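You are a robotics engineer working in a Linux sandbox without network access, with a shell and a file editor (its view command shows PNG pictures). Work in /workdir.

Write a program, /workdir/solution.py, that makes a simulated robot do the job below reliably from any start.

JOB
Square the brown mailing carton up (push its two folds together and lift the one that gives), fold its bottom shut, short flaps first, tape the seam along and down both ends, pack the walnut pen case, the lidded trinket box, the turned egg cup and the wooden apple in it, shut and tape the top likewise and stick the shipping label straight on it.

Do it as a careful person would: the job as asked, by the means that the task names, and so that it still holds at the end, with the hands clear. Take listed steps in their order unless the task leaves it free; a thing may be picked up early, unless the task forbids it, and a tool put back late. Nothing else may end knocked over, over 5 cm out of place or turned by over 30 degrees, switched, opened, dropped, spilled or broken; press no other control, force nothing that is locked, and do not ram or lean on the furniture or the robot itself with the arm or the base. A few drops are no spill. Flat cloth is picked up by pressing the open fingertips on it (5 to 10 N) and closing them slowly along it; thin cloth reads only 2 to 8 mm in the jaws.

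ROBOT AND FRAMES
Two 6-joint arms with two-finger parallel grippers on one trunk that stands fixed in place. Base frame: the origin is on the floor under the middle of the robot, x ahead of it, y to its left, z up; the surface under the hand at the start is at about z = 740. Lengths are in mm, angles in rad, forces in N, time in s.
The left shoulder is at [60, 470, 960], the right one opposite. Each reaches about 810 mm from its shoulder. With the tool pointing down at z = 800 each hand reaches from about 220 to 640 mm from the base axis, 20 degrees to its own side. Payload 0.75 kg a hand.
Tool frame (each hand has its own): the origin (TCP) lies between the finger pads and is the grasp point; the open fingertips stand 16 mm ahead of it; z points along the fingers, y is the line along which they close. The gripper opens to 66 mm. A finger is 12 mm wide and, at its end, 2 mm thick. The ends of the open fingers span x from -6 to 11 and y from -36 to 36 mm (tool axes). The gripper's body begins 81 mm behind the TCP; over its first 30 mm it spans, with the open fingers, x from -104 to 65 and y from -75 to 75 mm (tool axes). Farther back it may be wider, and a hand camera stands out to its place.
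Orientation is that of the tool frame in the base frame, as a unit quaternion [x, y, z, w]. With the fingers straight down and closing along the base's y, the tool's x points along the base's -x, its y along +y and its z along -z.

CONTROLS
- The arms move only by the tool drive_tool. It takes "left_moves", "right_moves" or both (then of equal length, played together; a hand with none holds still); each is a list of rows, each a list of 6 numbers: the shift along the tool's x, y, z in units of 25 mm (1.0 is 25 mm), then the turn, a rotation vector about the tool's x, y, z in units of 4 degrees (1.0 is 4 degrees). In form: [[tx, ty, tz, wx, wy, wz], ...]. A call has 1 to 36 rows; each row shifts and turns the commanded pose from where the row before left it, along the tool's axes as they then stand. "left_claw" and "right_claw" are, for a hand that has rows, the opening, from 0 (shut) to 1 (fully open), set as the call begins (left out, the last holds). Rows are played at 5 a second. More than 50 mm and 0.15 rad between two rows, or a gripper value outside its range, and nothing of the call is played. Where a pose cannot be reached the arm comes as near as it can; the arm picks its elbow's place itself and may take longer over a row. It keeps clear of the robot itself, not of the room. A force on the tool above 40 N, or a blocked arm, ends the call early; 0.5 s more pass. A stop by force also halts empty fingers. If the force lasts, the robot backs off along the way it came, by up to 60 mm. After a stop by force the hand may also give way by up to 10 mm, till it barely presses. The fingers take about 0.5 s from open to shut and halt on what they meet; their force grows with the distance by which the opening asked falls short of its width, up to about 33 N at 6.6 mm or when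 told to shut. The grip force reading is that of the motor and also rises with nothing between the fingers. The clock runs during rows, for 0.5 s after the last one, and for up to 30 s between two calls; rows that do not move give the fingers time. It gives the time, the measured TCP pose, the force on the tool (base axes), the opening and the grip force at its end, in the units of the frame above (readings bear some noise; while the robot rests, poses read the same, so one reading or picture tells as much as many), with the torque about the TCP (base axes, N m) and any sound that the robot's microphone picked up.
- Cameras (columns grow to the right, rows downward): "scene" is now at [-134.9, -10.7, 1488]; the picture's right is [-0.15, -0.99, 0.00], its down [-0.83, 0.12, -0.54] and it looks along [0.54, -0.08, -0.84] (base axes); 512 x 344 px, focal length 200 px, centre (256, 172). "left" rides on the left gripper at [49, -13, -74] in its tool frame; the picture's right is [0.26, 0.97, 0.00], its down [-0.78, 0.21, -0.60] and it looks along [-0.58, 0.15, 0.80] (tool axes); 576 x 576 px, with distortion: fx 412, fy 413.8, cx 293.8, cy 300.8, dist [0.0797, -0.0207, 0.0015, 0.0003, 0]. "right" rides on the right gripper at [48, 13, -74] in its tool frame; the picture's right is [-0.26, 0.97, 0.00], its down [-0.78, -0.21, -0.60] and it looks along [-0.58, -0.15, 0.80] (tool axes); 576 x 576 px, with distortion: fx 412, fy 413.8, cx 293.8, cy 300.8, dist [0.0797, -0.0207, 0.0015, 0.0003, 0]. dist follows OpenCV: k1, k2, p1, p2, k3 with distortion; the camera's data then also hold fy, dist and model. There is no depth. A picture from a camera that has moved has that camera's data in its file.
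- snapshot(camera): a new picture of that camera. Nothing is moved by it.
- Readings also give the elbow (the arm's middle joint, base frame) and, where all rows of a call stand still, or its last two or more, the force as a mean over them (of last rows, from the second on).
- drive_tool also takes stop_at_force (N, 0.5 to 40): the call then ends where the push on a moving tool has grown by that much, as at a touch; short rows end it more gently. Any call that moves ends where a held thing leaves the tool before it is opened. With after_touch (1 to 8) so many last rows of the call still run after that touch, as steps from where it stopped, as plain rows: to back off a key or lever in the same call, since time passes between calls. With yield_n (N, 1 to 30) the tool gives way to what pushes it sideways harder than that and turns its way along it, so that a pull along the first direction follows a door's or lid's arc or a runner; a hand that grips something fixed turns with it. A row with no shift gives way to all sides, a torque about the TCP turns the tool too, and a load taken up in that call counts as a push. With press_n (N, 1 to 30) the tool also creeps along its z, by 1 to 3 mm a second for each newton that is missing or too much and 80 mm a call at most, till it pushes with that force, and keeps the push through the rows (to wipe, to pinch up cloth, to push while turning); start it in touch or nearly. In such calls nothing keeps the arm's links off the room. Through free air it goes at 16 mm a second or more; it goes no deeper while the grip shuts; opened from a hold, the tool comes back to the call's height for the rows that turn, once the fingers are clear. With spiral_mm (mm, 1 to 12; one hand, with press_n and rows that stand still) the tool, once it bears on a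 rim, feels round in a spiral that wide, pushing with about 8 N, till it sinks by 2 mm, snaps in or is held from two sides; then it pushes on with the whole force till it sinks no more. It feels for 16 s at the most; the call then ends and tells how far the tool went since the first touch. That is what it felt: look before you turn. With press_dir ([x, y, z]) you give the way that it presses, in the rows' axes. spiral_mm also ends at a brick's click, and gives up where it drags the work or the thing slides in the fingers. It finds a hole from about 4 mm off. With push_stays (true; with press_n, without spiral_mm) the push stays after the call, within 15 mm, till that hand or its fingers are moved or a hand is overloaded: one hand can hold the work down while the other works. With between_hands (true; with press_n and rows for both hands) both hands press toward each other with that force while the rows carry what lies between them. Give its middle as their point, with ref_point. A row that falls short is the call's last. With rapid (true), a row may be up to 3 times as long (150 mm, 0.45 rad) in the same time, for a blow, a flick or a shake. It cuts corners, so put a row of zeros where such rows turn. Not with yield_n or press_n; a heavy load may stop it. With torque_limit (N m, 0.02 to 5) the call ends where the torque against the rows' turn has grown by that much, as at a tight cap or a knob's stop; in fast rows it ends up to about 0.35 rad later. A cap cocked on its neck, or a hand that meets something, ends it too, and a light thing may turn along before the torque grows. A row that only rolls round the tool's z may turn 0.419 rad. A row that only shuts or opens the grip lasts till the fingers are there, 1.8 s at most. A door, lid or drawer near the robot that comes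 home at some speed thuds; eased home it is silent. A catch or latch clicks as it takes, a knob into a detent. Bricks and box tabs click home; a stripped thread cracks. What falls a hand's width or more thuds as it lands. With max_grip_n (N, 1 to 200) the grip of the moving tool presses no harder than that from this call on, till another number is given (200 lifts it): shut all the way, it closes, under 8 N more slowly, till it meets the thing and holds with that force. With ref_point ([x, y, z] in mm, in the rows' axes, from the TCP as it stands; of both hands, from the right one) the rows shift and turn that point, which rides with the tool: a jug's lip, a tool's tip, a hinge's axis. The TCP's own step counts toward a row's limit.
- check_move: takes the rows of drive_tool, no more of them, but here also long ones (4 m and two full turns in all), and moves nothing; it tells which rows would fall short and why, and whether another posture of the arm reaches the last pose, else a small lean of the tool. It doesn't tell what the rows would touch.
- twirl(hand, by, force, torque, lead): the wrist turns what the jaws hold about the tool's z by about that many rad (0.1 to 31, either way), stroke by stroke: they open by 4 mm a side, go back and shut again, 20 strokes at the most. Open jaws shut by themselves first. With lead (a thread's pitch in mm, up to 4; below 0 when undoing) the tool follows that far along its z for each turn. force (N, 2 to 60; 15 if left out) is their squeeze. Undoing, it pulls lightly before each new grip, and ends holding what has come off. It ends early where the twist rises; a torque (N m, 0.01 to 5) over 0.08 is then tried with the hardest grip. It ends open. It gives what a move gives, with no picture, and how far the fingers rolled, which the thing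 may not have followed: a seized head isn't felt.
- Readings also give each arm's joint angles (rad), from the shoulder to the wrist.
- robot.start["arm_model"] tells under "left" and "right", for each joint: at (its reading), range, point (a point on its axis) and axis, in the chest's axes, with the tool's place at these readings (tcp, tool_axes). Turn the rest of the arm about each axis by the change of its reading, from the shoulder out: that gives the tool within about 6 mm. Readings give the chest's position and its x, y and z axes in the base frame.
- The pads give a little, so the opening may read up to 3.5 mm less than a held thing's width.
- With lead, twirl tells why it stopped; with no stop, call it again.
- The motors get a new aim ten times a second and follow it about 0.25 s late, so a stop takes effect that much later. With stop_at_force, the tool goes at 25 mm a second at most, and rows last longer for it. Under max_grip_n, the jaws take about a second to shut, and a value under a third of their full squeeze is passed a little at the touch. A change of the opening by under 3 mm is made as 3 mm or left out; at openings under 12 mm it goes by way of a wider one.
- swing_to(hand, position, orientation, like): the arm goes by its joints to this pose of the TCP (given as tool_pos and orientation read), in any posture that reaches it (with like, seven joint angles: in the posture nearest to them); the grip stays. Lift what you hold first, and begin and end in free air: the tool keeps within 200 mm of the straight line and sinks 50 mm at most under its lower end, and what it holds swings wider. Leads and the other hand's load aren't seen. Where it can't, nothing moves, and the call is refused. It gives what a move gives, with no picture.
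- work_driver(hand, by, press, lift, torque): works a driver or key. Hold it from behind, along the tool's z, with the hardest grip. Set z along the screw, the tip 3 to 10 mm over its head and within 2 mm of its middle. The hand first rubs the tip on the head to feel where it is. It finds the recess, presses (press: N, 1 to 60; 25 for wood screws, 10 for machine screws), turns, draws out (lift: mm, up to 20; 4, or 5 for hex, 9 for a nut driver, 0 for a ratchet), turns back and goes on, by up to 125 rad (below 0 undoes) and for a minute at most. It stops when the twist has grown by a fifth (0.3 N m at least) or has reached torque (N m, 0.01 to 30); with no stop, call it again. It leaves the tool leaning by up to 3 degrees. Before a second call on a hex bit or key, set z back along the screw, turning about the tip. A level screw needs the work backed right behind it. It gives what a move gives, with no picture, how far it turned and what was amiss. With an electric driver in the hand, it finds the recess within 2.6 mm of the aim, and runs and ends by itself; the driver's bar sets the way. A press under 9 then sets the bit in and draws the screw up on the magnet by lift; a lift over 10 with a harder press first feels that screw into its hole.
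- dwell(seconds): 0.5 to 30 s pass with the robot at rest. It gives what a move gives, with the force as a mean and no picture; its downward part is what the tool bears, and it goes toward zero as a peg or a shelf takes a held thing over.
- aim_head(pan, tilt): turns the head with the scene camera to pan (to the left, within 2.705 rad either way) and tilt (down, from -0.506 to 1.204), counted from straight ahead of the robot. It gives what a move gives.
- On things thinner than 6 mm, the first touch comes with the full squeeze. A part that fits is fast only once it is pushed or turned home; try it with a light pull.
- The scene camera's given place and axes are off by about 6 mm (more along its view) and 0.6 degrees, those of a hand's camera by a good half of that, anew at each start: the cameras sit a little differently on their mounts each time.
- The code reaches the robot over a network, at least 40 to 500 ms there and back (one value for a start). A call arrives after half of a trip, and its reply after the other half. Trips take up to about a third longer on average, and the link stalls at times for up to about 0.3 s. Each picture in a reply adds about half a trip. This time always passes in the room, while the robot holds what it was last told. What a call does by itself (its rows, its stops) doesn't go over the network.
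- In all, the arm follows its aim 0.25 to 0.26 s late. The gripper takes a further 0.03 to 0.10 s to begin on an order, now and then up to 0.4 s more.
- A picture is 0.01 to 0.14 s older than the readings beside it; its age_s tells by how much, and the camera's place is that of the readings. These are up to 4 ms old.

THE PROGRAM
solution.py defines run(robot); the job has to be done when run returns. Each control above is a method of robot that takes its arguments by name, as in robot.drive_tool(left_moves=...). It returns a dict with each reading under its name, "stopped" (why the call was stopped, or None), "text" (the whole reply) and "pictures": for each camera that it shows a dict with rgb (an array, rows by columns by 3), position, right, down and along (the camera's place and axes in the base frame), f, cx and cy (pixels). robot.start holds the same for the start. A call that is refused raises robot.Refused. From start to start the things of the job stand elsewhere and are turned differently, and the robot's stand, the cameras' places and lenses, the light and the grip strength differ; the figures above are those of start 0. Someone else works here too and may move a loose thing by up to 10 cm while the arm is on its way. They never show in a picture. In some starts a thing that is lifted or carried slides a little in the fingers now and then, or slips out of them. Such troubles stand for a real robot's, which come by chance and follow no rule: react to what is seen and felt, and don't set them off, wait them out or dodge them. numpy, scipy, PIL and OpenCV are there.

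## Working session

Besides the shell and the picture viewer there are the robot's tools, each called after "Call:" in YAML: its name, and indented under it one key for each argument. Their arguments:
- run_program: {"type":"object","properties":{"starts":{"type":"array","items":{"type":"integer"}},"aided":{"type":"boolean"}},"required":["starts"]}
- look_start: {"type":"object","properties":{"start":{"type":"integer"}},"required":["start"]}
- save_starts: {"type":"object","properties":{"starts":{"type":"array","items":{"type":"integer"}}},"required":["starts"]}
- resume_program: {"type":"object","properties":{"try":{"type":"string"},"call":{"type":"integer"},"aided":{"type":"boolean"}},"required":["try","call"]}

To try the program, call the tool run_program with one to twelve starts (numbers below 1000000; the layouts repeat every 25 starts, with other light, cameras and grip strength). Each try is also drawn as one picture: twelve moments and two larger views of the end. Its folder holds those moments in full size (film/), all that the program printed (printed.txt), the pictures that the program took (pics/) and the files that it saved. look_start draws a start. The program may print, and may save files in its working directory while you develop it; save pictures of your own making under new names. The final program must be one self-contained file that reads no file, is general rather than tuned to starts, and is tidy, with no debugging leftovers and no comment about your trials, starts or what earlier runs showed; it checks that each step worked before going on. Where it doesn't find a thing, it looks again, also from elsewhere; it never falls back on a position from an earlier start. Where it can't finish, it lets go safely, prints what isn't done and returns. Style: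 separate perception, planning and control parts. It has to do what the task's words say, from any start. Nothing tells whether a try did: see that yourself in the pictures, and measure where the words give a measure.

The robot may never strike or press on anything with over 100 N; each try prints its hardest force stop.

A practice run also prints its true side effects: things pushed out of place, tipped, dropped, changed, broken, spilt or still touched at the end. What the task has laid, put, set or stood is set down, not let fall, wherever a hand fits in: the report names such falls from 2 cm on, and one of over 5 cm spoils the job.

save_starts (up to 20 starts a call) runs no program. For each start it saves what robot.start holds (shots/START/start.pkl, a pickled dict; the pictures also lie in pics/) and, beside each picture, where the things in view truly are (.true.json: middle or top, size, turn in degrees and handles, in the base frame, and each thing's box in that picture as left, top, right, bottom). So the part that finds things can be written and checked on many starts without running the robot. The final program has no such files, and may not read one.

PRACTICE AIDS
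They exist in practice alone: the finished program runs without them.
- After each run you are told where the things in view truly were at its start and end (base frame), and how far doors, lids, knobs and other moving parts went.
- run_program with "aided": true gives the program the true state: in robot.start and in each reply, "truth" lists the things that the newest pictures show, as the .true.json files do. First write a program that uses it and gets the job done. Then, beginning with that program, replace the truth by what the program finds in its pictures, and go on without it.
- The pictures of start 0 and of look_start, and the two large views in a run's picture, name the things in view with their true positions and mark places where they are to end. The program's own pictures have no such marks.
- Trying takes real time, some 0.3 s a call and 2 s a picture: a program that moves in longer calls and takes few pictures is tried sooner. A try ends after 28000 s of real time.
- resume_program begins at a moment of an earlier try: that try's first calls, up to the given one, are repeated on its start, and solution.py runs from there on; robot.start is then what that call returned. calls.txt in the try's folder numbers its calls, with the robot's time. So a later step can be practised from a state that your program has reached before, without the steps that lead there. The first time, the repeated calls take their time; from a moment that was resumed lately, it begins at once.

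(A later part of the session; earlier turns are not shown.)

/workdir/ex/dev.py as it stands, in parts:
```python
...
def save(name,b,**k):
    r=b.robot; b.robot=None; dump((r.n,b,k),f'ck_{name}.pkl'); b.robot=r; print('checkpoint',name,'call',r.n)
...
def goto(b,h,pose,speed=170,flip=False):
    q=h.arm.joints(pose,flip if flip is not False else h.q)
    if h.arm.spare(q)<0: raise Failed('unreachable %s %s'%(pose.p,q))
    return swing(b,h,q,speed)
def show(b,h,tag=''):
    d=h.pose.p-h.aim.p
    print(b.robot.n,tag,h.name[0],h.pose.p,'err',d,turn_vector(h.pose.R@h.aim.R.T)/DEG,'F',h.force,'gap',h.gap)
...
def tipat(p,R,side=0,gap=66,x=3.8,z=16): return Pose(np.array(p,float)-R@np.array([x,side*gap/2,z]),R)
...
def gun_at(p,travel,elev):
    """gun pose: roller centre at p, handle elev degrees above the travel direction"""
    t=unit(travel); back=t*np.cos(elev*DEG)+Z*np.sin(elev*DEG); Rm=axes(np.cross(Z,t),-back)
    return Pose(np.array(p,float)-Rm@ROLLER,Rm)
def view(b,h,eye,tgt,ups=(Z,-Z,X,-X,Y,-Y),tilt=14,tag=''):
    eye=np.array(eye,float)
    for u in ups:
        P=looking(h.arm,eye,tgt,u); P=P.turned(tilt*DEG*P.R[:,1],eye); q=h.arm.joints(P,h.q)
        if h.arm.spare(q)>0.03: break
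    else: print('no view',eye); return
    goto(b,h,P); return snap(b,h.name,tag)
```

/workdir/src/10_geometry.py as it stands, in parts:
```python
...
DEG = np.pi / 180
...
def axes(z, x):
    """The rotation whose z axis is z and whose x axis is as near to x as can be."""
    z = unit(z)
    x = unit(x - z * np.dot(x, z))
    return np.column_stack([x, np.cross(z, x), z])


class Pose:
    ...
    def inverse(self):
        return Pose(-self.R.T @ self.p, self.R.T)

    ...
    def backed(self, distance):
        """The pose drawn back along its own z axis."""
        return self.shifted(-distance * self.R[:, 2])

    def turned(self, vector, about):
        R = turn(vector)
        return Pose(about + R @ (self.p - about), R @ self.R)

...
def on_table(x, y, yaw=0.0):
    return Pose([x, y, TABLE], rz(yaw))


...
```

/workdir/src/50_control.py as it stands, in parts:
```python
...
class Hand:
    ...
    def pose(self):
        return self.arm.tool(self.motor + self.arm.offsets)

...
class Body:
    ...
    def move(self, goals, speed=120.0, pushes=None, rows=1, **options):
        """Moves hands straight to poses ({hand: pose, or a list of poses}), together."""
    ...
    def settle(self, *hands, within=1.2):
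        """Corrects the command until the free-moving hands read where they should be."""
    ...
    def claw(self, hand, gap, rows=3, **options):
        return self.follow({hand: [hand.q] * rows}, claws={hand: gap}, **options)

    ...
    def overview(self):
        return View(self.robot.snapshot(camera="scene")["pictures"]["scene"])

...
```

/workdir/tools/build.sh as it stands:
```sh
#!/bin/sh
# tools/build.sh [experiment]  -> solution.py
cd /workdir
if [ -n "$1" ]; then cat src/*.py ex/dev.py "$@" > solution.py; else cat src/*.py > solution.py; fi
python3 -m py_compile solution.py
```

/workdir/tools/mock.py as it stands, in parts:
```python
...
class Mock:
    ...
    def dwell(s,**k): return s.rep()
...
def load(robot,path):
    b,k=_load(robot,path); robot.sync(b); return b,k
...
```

View /workdir/tmp/m.png

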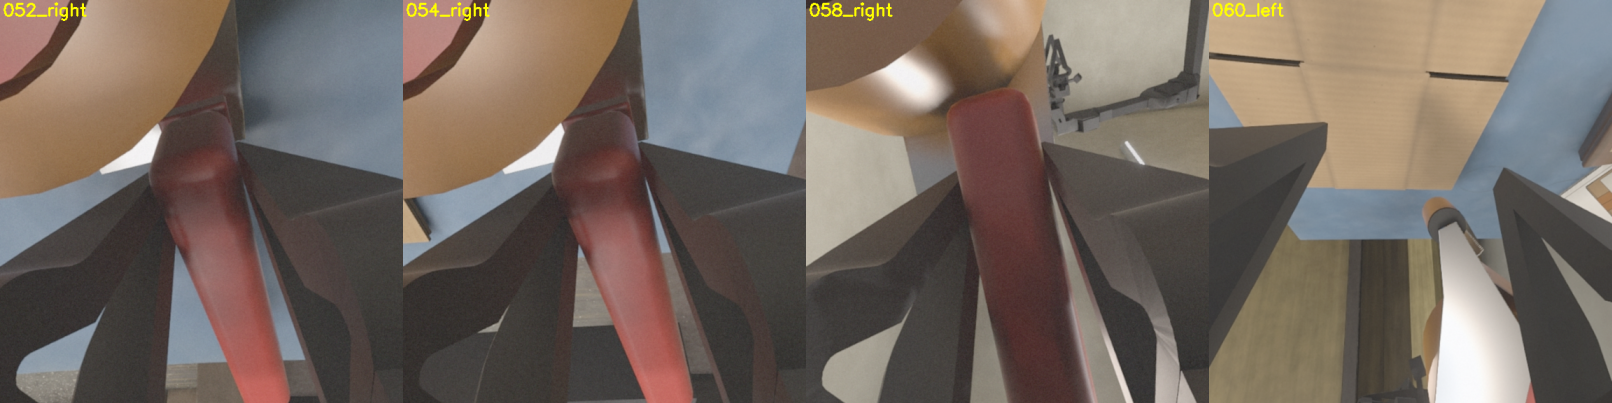

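```bash
cd /workdir && cat > ex/e8.py <<'EOF'
def run(robot):
    b,k=load(robot,'012_start4/ck_cal.pkl'); c=k['c']; L,R=b.left,b.right
    G=on_table(446.2,-523.2,10.7*DEG); W=c@on_table(405,-150,-90*DEG).inverse()
    grip=tipat([-40,-17,9],axes(-Z,X))     # tool in gun frame, camera toward the nose
    def gun():
        b.overview(); t=b.robot.T['red tape gun']; print(b.robot.n,'gun centre in tool',R.pose.inverse()(W(t['centre'])),'nominal',grip.inverse()([0,0,29]),t['yaw'],t['tilt'],R.gap,R.force,b.reply['right_finger_force'])
    P=G@grip
    goto(b,R,P.backed(130)); b.claw(R,50); b.move({R:P.backed(40)}); b.settle(R); b.move({R:P},40); b.settle(R); show(b,R)
    b.claw(R,0,5); gun()
    R.load=(4.0,grip.inverse()([25,0,29]))
    b.move({R:P.backed(40)},40); gun(); b.robot.dwell(seconds=10); gun()
    T=lambda p,e: gun_at(p,-X,e)@grip
    b.move({R:[P.backed(70).turned(30*DEG*G.R[:,0],P.backed(70).p),T([580,-400,880],0)]},70); gun()
    b.move({R:[T([480,-300,850],40)]},100); gun()
    b.move({R:[T([480,-300,800],70)]},100); gun()
    view(b,L,[560,30,930],[480,-300,850],tilt=5)
    save('gun',b,c=c,grip=grip)
EOF
tools/build.sh ex/e8.py && python3 tools/mock.py | tail -2
```

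```text
58 gun centre in tool [ 12.1 118.2 245.1] nominal [ 43.8 -17.   -4. ] -90 0 3 [ 0.3  0.8 -0.7] 0.2
60 gun centre in tool [163.2 127.5 146.6] nominal [ 43.8 -17.   -4. ] -90 0 3 [ 0.3  0.8 -0.7] 0.2Traceback (most recent call last):
  File "/workdir/tools/mock.py", line 49, in <module>
    m=Mock(); run(m); print('mock ok, time',m.t)
              ~~~^^^
  File "<string>", line 841, in run
  File "<string>", line 707, in move
  File "<string>", line 538, in straight_paths
Failed: the right arm can't pass [ 389. -296.  992.]
```

```bash
cd /workdir && ls -la . src ex tools && wc -l src/* ex/* tools/*
```

```text
.:
total 88
drwxr-xr-x 11 agent agent  4096 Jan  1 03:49 .
drwxr-xr-x 22 root  root   4096 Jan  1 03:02 ..
drwxr-xr-x  2 agent agent  4096 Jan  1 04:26 __pycache__
drwxr-xr-x  2 agent agent  4096 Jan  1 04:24 ex
drwxr-xr-x  2 agent agent  4096 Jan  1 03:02 pics
drwxr-xr-x 22 agent agent  4096 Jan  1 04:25 runs
drwxr-xr-x 27 agent agent  4096 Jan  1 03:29 shots
-rw-r--r--  1 agent agent 38760 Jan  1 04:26 solution.py
drwxr-xr-x  2 agent agent  4096 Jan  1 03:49 src
drwxr-xr-x  3 agent agent  4096 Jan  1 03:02 start0
drwxr-xr-x  3 agent agent  4096 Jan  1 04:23 tmp
drwxr-xr-x  2 agent agent  4096 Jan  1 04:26 tools

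ex:
total 64
drwxr-xr-x  2 agent agent 4096 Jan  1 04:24 .
drwxr-xr-x 11 agent agent 4096 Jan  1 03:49 ..
-rw-r--r--  1 agent agent 4554 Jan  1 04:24 dev.py
-rw-r--r--  1 agent agent 1443 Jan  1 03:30 e1.py
-rw-r--r--  1 agent agent 2194 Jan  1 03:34 e2.py
-rw-r--r--  1 agent agent 1566 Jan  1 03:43 e3.py
-rw-r--r--  1 agent agent  673 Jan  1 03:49 e4.py
-rw-r--r--  1 agent agent 1190 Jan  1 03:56 e5.py
-rw-r--r--  1 agent agent 2064 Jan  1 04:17 e6.py
-rw-r--r--  1 agent agent 1614 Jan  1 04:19 e7.py
-rw-r--r--  1 agent agent 1088 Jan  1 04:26 e8.py
-rw-r--r--  1 agent agent 2522 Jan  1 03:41 kin.py
-rw-r--r--  1 agent agent 2594 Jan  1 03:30 lib0.py
-rw-r--r--  1 agent agent 4602 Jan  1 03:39 vis.py

src:
total 52
drwxr-xr-x  2 agent agent 4096 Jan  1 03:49 .
drwxr-xr-x 11 agent agent 4096 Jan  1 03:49 ..
-rw-r--r--  1 agent agent 3164 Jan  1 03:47 10_geometry.py
-rw-r--r--  1 agent agent 4443 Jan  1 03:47 20_arm.py
-rw-r--r--  1 agent agent 7103 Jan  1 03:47 30_camera.py
-rw-r--r--  1 agent agent 7243 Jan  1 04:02 32_carton.py
-rw-r--r--  1 agent agent 4578 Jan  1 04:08 40_paths.py
-rw-r--r--  1 agent agent 6587 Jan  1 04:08 50_control.py

tools:
total 32
drwxr-xr-x  2 agent agent 4096 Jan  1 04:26 .
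drwxr-xr-x 11 agent agent 4096 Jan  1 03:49 ..
-rwxr-xr-x  1 agent agent  202 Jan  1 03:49 build.sh
-rwxr-xr-x  1 agent agent  150 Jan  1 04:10 last.sh
-rw-r--r--  1 agent agent 2687 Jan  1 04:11 mock.py
-rw-r--r--  1 agent agent  852 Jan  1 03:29 mont.py
-rw-r--r--  1 agent agent 1519 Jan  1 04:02 off.py
-rw-r--r--  1 agent agent  912 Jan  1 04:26 vm.py
  117 src/10_geometry.py
   98 src/20_arm.py
  143 src/30_camera.py
  153 src/32_carton.py
   91 src/40_paths.py
  142 src/50_control.py
   82 ex/dev.py
   28 ex/e1.py
   41 ex/e2.py
   23 ex/e3.py
   12 ex/e4.py
   29 ex/e5.py
   25 ex/e6.py
   22 ex/e7.py
   17 ex/e8.py
   49 ex/kin.py
   51 ex/lib0.py
   74 ex/vis.py
    5 tools/build.sh
    2 tools/last.sh
   49 tools/mock.py
   16 tools/mont.py
   23 tools/off.py
   12 tools/vm.py
 1304 total
```

```bash
cd /workdir && cat src/10_geometry.py src/20_arm.py src/40_paths.py src/50_control.py
```

```text
"""Sets up a flat mailing carton, packs it, tapes it and labels it with two light arms.

Parts, in this order: geometry, arm model, perception, planning, control, the job.
Lengths are in mm and angles in rad unless a name says degrees.
"""
import itertools

import cv2
import numpy as np
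from scipy.optimize import least_squares
from scipy.spatial.transform import Rotation

# ======================================================================================
# Geometry
# ======================================================================================

X, Y, Z = np.eye(3)
TABLE = 740.0
DEG = np.pi / 180


class Failed(Exception):
    """A step could not be done, or its check did not pass."""


def unit(v):
    v = np.asarray(v, float)
    return v / np.linalg.norm(v)


def rx(a):
    c, s = np.cos(a), np.sin(a)
    return np.array([[1, 0, 0], [0, c, -s], [0, s, c]])


def ry(a):
    c, s = np.cos(a), np.sin(a)
    return np.array([[c, 0, s], [0, 1, 0], [-s, 0, c]])


def rz(a):
    c, s = np.cos(a), np.sin(a)
    return np.array([[c, -s, 0], [s, c, 0], [0, 0, 1]])


def turn(vector):
    return cv2.Rodrigues(np.asarray(vector, float))[0]


def turn_vector(matrix):
    return Rotation.from_matrix(matrix).as_rotvec()


def wrap(angle, period=2 * np.pi):
    return (angle + period / 2) % period - period / 2


def axes(z, x):
    """The rotation whose z axis is z and whose x axis is as near to x as can be."""
    z = unit(z)
    x = unit(x - z * np.dot(x, z))
    return np.column_stack([x, np.cross(z, x), z])


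class Pose:
    """A place p and a rotation R. pose @ other chains poses, pose(points) maps points."""

    def __init__(self, p=(0, 0, 0), R=np.eye(3)):
        self.p = np.array(p, float)
        self.R = np.array(R, float)

    def __matmul__(self, other):
        return Pose(self.p + self.R @ other.p, self.R @ other.R)

    def __call__(self, points):
        return np.asarray(points, float) @ self.R.T + self.p

    def inverse(self):
        return Pose(-self.R.T @ self.p, self.R.T)

    def shifted(self, shift):
        return Pose(self.p + shift, self.R)

    def backed(self, distance):
        """The pose drawn back along its own z axis."""
        return self.shifted(-distance * self.R[:, 2])

    def turned(self, vector, about):
        R = turn(vector)
        return Pose(about + R @ (self.p - about), R @ self.R)

    def toward(self, other, share):
        return Pose(self.p + (other.p - self.p) * share,
                    self.R @ turn(turn_vector(self.R.T @ other.R) * share))

    def apart(self, other):
        """Distance and angle to another pose."""
        cosine = (np.sum(self.R * other.R) - 1) / 2
        return np.linalg.norm(other.p - self.p), np.arccos(np.clip(cosine, -1, 1))

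    @property
    def yaw(self):
        return np.arctan2(self.R[1, 0], self.R[0, 0])


def on_table(x, y, yaw=0.0):
    return Pose([x, y, TABLE], rz(yaw))


CORNER_SIGNS = np.array(list(itertools.product((-1.0, 1.0), repeat=3)))
BOX_EDGES = [(i, j) for i in range(8) for j in range(i + 1, 8) if i ^ j in (1, 2, 4)]


def box_corners(pose, size):
    return pose(CORNER_SIGNS * np.asarray(size) / 2)


# ======================================================================================
# Arm model
# ======================================================================================

HANDS = ("left", "right")
JOINT_RANGE = np.array([[-3.054, 3.054], [-1.815, 1.221], [0.035, 3.106],
                        [-3.054, 3.054], [-1.832, 2.199], [-3.054, 3.054]])
JOINT_STIFFNESS = np.array([80.0, 530.0, 450.0, 70.0, 120.0, 20.0])    # N m / rad
UPPER_ARM = np.array([60.0, 0.0, 300.0])
FOREARM = 300.0
WRIST_TO_TCP = 199.7
FINGERTIP = 16.0
FULL_GAP = 66.0
TOOL_AXES = ry(np.pi / 2)
CAMERA_MOUNT = {"left": Pose([48.6, -13, -74.2], turn(np.array([-31.17, -23.98, 72.42]) * DEG)),
                "right": Pose([48.6, 13, -74.2], turn(np.array([-25.65, -33.32, 100.8]) * DEG))}


class Arm:
    """Kinematics of one arm, with the errors of its joint readings and camera mount."""

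    def __init__(self, name):
        self.name = name
        self.side = 1.0 if name == "right" else -1.0
        self.shoulder = np.array([60.0, -470.0 * self.side, 960.0])
        self.errors = np.zeros(12)    # six joint offsets, then the camera's shift and turn

    @property
    def offsets(self):
        return self.errors[:6]

    @property
    def mount(self):
        nominal = CAMERA_MOUNT[self.name]
        return Pose(nominal.p + self.errors[6:9], turn(self.errors[9:]) @ nominal.R)

    def chain(self, q):
        """The tool's pose, and a point on and the direction of each joint's axis."""
        s = self.side
        waist = rz(s * q[0])
        elbow = self.shoulder + waist @ ry(q[1]) @ UPPER_ARM
        fore = waist @ ry(q[1] + q[2] - np.pi / 2)
        wrist = elbow + FOREARM * fore[:, 0]
        hand = fore @ rx(s * q[3]) @ ry(q[4])
        tool = Pose(wrist + WRIST_TO_TCP * hand[:, 0], hand @ rx(s * q[5]) @ TOOL_AXES)
        points = np.array([self.shoulder, self.shoulder, elbow, wrist, wrist, wrist])
        directions = np.array([s * Z, waist[:, 1], waist[:, 1], s * fore[:, 0], hand[:, 1],
                               s * hand[:, 0]])
        return tool, points, directions

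    def tool(self, q):
        return self.chain(q)[0]

    def joints(self, pose, near=None):
        """Joint angles for a tool pose (None if too far), nearest to the given ones."""
        s = self.side
        wrist = pose.p - WRIST_TO_TCP * pose.R[:, 2] - self.shoulder
        out, upper = np.hypot(wrist[0], wrist[1]), np.linalg.norm(UPPER_ARM)
        cosine = (wrist @ wrist - upper ** 2 - FOREARM ** 2) / (2 * upper * FOREARM)
        if abs(cosine) > 1:
            return None
        bend, crook = np.arccos(cosine), np.arctan2(UPPER_ARM[0], UPPER_ARM[2])
        waist = np.arctan2(wrist[1], wrist[0])
        lift = (np.arctan2(out, wrist[2]) - crook
                - np.arctan2(FOREARM * np.sin(bend), upper + FOREARM * cosine))
        M = (rz(waist) @ ry(lift + bend + crook - np.pi / 2)).T @ pose.R @ TOOL_AXES.T
        options = [np.array([s * waist, lift, bend + crook,
                             s * np.arctan2(k * M[1, 0], -k * M[2, 0]),
                             k * np.arccos(np.clip(M[0, 0], -1, 1)),
                             s * np.arctan2(k * M[0, 1], k * M[0, 2])]) for k in (1, -1)]
        if near is None:
            return options[0]
        return min(options, key=lambda q: np.abs(q - near)[3:].sum())

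    def spare(self, q):
        """How far the joints are from their limits and from the stretched arm."""
        if q is None:
            return -1.0
        motor = q - self.offsets
        return min(np.min(motor - JOINT_RANGE[:, 0]), np.min(JOINT_RANGE[:, 1] - motor),
                   (motor[2] - 0.35) / 2)

    def torques(self, q, force, point):
        """Joint torques (N m) that go with a force at a point."""
        _, points, directions = self.chain(q)
        return np.sum(np.cross(point - points, force) * directions, axis=1) / 1000

    def friction_lag(self, q, sense):
        """By how much the joints rest off their command after moving in the given sense."""
        tool, points, _ = self.chain(q)
        outward = rz(self.side * q[0])[:, 0]
        reach = (np.array([points[2], points[3], tool.p]) - self.shoulder) @ outward / 1000
        load = reach @ [8.3, 8.9, 3.6]
        middle = np.array([0, 0.07 * load, 0.0, 0, 0.1, 0])
        half = np.array([0.15, 0.25 + 0.08 * abs(load), 0.48, 0.25, 0.2, 0.15])
        return (middle - half * sense) * DEG


# ======================================================================================
# Planning: paths
# ======================================================================================


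def pointing(direction, x_toward=None, roll=0.0):
    """A tool orientation with the fingers along direction."""
    return axes(direction, -X if x_toward is None else np.asarray(x_toward, float)) @ rz(roll)


def straight_paths(ways, speed, least=1):
    """Joint paths, one step a row, for {key: (arm, joints now, poses from the present one on)}.
    All ways have equally many poses and pass them together."""
    paths = {key: [q] for key, (_, q, _) in ways.items()}
    legs = len(next(iter(ways.values()))[2]) - 1
    step, spin = speed * ROW_TIME, min(speed / 1000, 0.12)
    lengths = [max(max(np.array(way[k].apart(way[k + 1])) / [step, spin]) for _, _, way in ways.values())
               for k in range(legs)]
    lengths = np.maximum(lengths, least / legs)
    marks = np.r_[0, np.cumsum(lengths) + 1e-6 * np.arange(1, legs + 1)]
    for mark in np.linspace(0, marks[-1], int(np.ceil(marks[-1])) + 1)[1:]:
        k = min(np.searchsorted(marks, mark) - 1, legs - 1)
        for key, (arm, _, way) in ways.items():
            pose = way[k].toward(way[k + 1], (mark - marks[k]) / (marks[k + 1] - marks[k]))
            q = arm.joints(pose, paths[key][-1])
            if q is None or arm.spare(q) < -0.04 or np.max(np.abs(q - paths[key][-1])) > 0.9:
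                raise Failed(f"the {arm.name} arm can't pass {np.round(pose.p)}")
            paths[key].append(q)
    return {key: path[1:] for key, path in paths.items()}


def joint_path(arm, corners, speed=170.0):
    """A path through sets of joint angles, one step a row, easing in and out."""
    fine = np.concatenate([np.linspace(a, b, 24, endpoint=False) for a, b in zip(corners, corners[1:])]
                          + [corners[-1:]])
    poses = [arm.tool(q) for q in fine]
    steps = [max(*(np.array(a.apart(b)) / [speed * ROW_TIME, min(speed / 1400, 0.125)]), change / 0.14)
             for a, b, change in zip(poses, poses[1:], np.abs(np.diff(fine, axis=0)).max(axis=1))]
    marks = np.r_[0, np.cumsum(steps)]
    count = int(np.ceil(marks[-1])) + 2
    pace = np.cumsum(np.minimum(1, np.minimum(np.arange(count) + 1, count - np.arange(count)) / 2.5))
    return list(np.column_stack([np.interp(pace / pace[-1] * marks[-1], marks, joint)
                                 for joint in fine.T]))


def looking(arm, eye, target, up):
    """The tool pose that puts the hand's camera at eye, with target in the picture's middle."""
    camera = axes(np.asarray(target, float) - eye, np.cross(np.asarray(target, float) - eye, up))
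    return Pose(eye, camera) @ arm.mount.inverse()


def calibration_postures(arm, middle, count=8):
    """Postures that show the flat carton from many sides and tell most about the arm's errors."""
    rng, probe = np.random.default_rng(0), Arm(arm.name)
    marks = middle + np.array([[x, y, 0] for x in (-110, 110) for y in (-150, 150)])
    options = []
    for _ in range(6000):
        eye = middle + rng.uniform([-250, -400, 230], [150, 400, 450])
        up = rz(rng.uniform(0, 2 * np.pi))[:, 0]
        pose = looking(arm, eye, middle, up).turned(np.zeros(3), eye)
        pose = pose.turned(8 * DEG * pose.R[:, 1], eye)
        q = arm.joints(pose)
        if (arm.spare(q) > 0.12 and q[4] > 0.35 and abs(q[3]) < 1.5 and abs(q[5]) < 2.4
                and 930 < pose.p[2] and 250 < pose.p[0] < 600 and pose.R[2, 2] < -0.2
                and 340 < np.linalg.norm(eye - middle) < 540):
            def seen(errors):
                probe.errors = errors
                local = camera_pose(probe, q).inverse()(marks)
                return (local[:, :2] / local[:, 2:]).ravel() * 412

            J = np.column_stack([seen(0.01 * e) - seen(0 * e) for e in np.diag(ERROR_SPREAD)]) * 100
            options.append((q, J.T @ J))
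            if len(options) == 80:
                break
    chosen, information = [], np.eye(12)
    while options and len(chosen) < count:
        best = int(np.argmax([np.linalg.slogdet(information + gain)[1] for _, gain in options]))
        q, gain = options.pop(best)
        chosen.append(q)
        information += gain
    return chosen


def in_turn(start, postures):
    """The postures in an order that keeps the moves between them short."""
    left, ordered = list(postures), [start]
    while left:
        ordered.append(left.pop(int(np.argmin([np.abs(q - ordered[-1]).max() for q in left]))))
    return ordered[1:]


# ======================================================================================
# Control
# ======================================================================================

ROW_TIME = 0.2


class Hand:
    """What one arm has been told, and what it has read."""

    def __init__(self, name):
        self.name, self.arm = name, Arm(name)
        self.motor = self.read = self.force = self.gap = None
        self.sent = None             # the commanded pose, as the robot counts it
        self.goal = None             # the joint angles wanted, as motor readings
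        self.sense = np.zeros(6)     # the way each joint moved last
        self.trim = np.zeros(6)      # correction learnt at the present goal
        self.push = np.zeros(3)      # force that the tool is to exert
        self.load = None             # weight (N) of what it carries, and its place on the tool

    @property
    def q(self):
        return self.goal + self.arm.offsets

    @property
    def aim(self):
        return self.arm.tool(self.q)

    @property
    def pose(self):
        return self.arm.tool(self.motor + self.arm.offsets)

    def restart(self):
        """Takes the measured pose for the commanded one, as the robot does after a stop."""
        self.sent, self.goal = self.read, self.motor.copy()
        self.sense, self.trim, self.push = np.zeros(6), np.zeros(6), np.zeros(3)

    def row(self, q, push=None):
        """The row that leads to true joint angles q, ahead of friction, push and load."""
        goal = q - self.arm.offsets
        step = goal - self.goal
        self.sense = np.clip(self.sense + step / (0.15 * DEG), -1, 1)
        self.trim *= np.exp(-np.abs(step) / (6 * DEG))
        self.goal, tool = goal, self.arm.tool(q)
        if push is not None:
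            self.push = np.array(push, float)
        torques = self.arm.torques(q, self.push, tool.p)
        if self.load is not None:
            torques += self.arm.torques(q, Z * self.load[0], tool(self.load[1]))
        target = self.arm.tool(goal + self.trim - self.arm.friction_lag(q, self.sense)
                               + torques / JOINT_STIFFNESS)
        distance, angle = self.sent.apart(target)
        target = self.sent.toward(target, min(1, 49 / max(distance, 1e-6), 0.147 / max(angle, 1e-6)))
        change, self.sent = self.sent.inverse() @ target, target
        return [*map(float, change.p / 25), *map(float, turn_vector(change.R) / (4 * DEG))]


class Body:
    """Moves the arms along true poses and takes pictures."""

    def __init__(self, robot):
        self.robot = robot
        self.hands = {name: Hand(name) for name in HANDS}
        self.left, self.right = self.hands["left"], self.hands["right"]
        self.take(robot.start)
        for hand in self.hands.values():
            hand.restart()

    def take(self, reply):
        self.reply = reply
        for name, hand in self.hands.items():
            hand.read = Pose(reply[f"{name}_tool_pos"],
                             Rotation.from_quat(reply[f"{name}_orientation"]).as_matrix())
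            rough = np.delete(np.array(reply[f"{name}_joint angles"], float), 2)
            fine = hand.arm.joints(hand.read, rough)
            agree = fine is not None and np.max(np.abs(fine - rough)) < 0.008
            hand.motor = fine if agree else rough
            hand.force = np.array(reply[f"{name}_force"], float)
            hand.gap = reply[f"{name}_finger_gap"]

    def follow(self, paths, claws=None, pushes=None, **options):
        """Plays joint paths ({hand: one set of angles a row}) together. pushes gives, for a
        hand, the force to exert at each row. Returns why it stopped early, or None."""
        count = max(len(path) for path in paths.values())
        for first in range(0, count, 36):
            call = dict(options)
            for hand, path in paths.items():
                force = (pushes or {}).get(hand, [None])
                call[f"{hand.name}_moves"] = [
                    hand.row(path[min(k, len(path) - 1)], force[min(k, len(force) - 1)])
                    for k in range(first, min(first + 36, count))]
                if claws and hand in claws:
                    call[f"{hand.name}_claw"] = float(np.clip(claws[hand] / FULL_GAP, 0, 1))
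            self.take(self.robot.drive_tool(**call))
            if self.reply["stopped"]:
                for hand in paths:
                    hand.restart()
                return self.reply["stopped"]
        return None

    def move(self, goals, speed=120.0, pushes=None, rows=1, **options):
        """Moves hands straight to poses ({hand: pose, or a list of poses}), together."""
        ways = {hand: [hand.aim] + (way if isinstance(way, list) else [way])
                for hand, way in goals.items()}
        paths = straight_paths({hand: (hand.arm, hand.q, way) for hand, way in ways.items()}, speed, rows)
        ramps = {hand: np.linspace(hand.push, force, len(paths[hand]) + 1)[1:]
                 for hand, force in (pushes or {}).items()}
        return self.follow(paths, pushes=ramps, **options)

    def settle(self, *hands, within=1.2):
        """Corrects the command until the free-moving hands read where they should be."""
        for _ in range(4):
            off = [hand for hand in hands if np.any(np.array(hand.pose.apart(hand.aim))
                                                    > [within, 0.6 * within * DEG])]
            if not off:
                return
            for hand in off:
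                miss = hand.goal - hand.motor
                clear = np.abs(miss) > 0.08 * DEG
                hand.sense = np.where(clear, np.sign(miss), hand.sense)
                hand.trim = np.clip(hand.trim + 0.8 * miss * clear, -3 * DEG, 3 * DEG)
            self.follow({hand: [hand.q] for hand in off})

    def claw(self, hand, gap, rows=3, **options):
        return self.follow({hand: [hand.q] * rows}, claws={hand: gap}, **options)

    def look(self, hand):
        picture = self.robot.snapshot(camera=hand.name)["pictures"][hand.name]
        view = View(picture, hand.name, hand.motor.copy())
        motor = hand.arm.joints(view.pose @ CAMERA_MOUNT[hand.name].inverse(), hand.motor)
        if motor is not None and np.max(np.abs(motor - hand.motor)) < 0.03:
            view.motor = motor
        view.pose = camera_pose(hand.arm, view.motor)
        return view

    def overview(self):
        return View(self.robot.snapshot(camera="scene")["pictures"]["scene"])

    def aim_head(self, pan, tilt):
        self.take(self.robot.aim_head(pan=pan, tilt=tilt))
```

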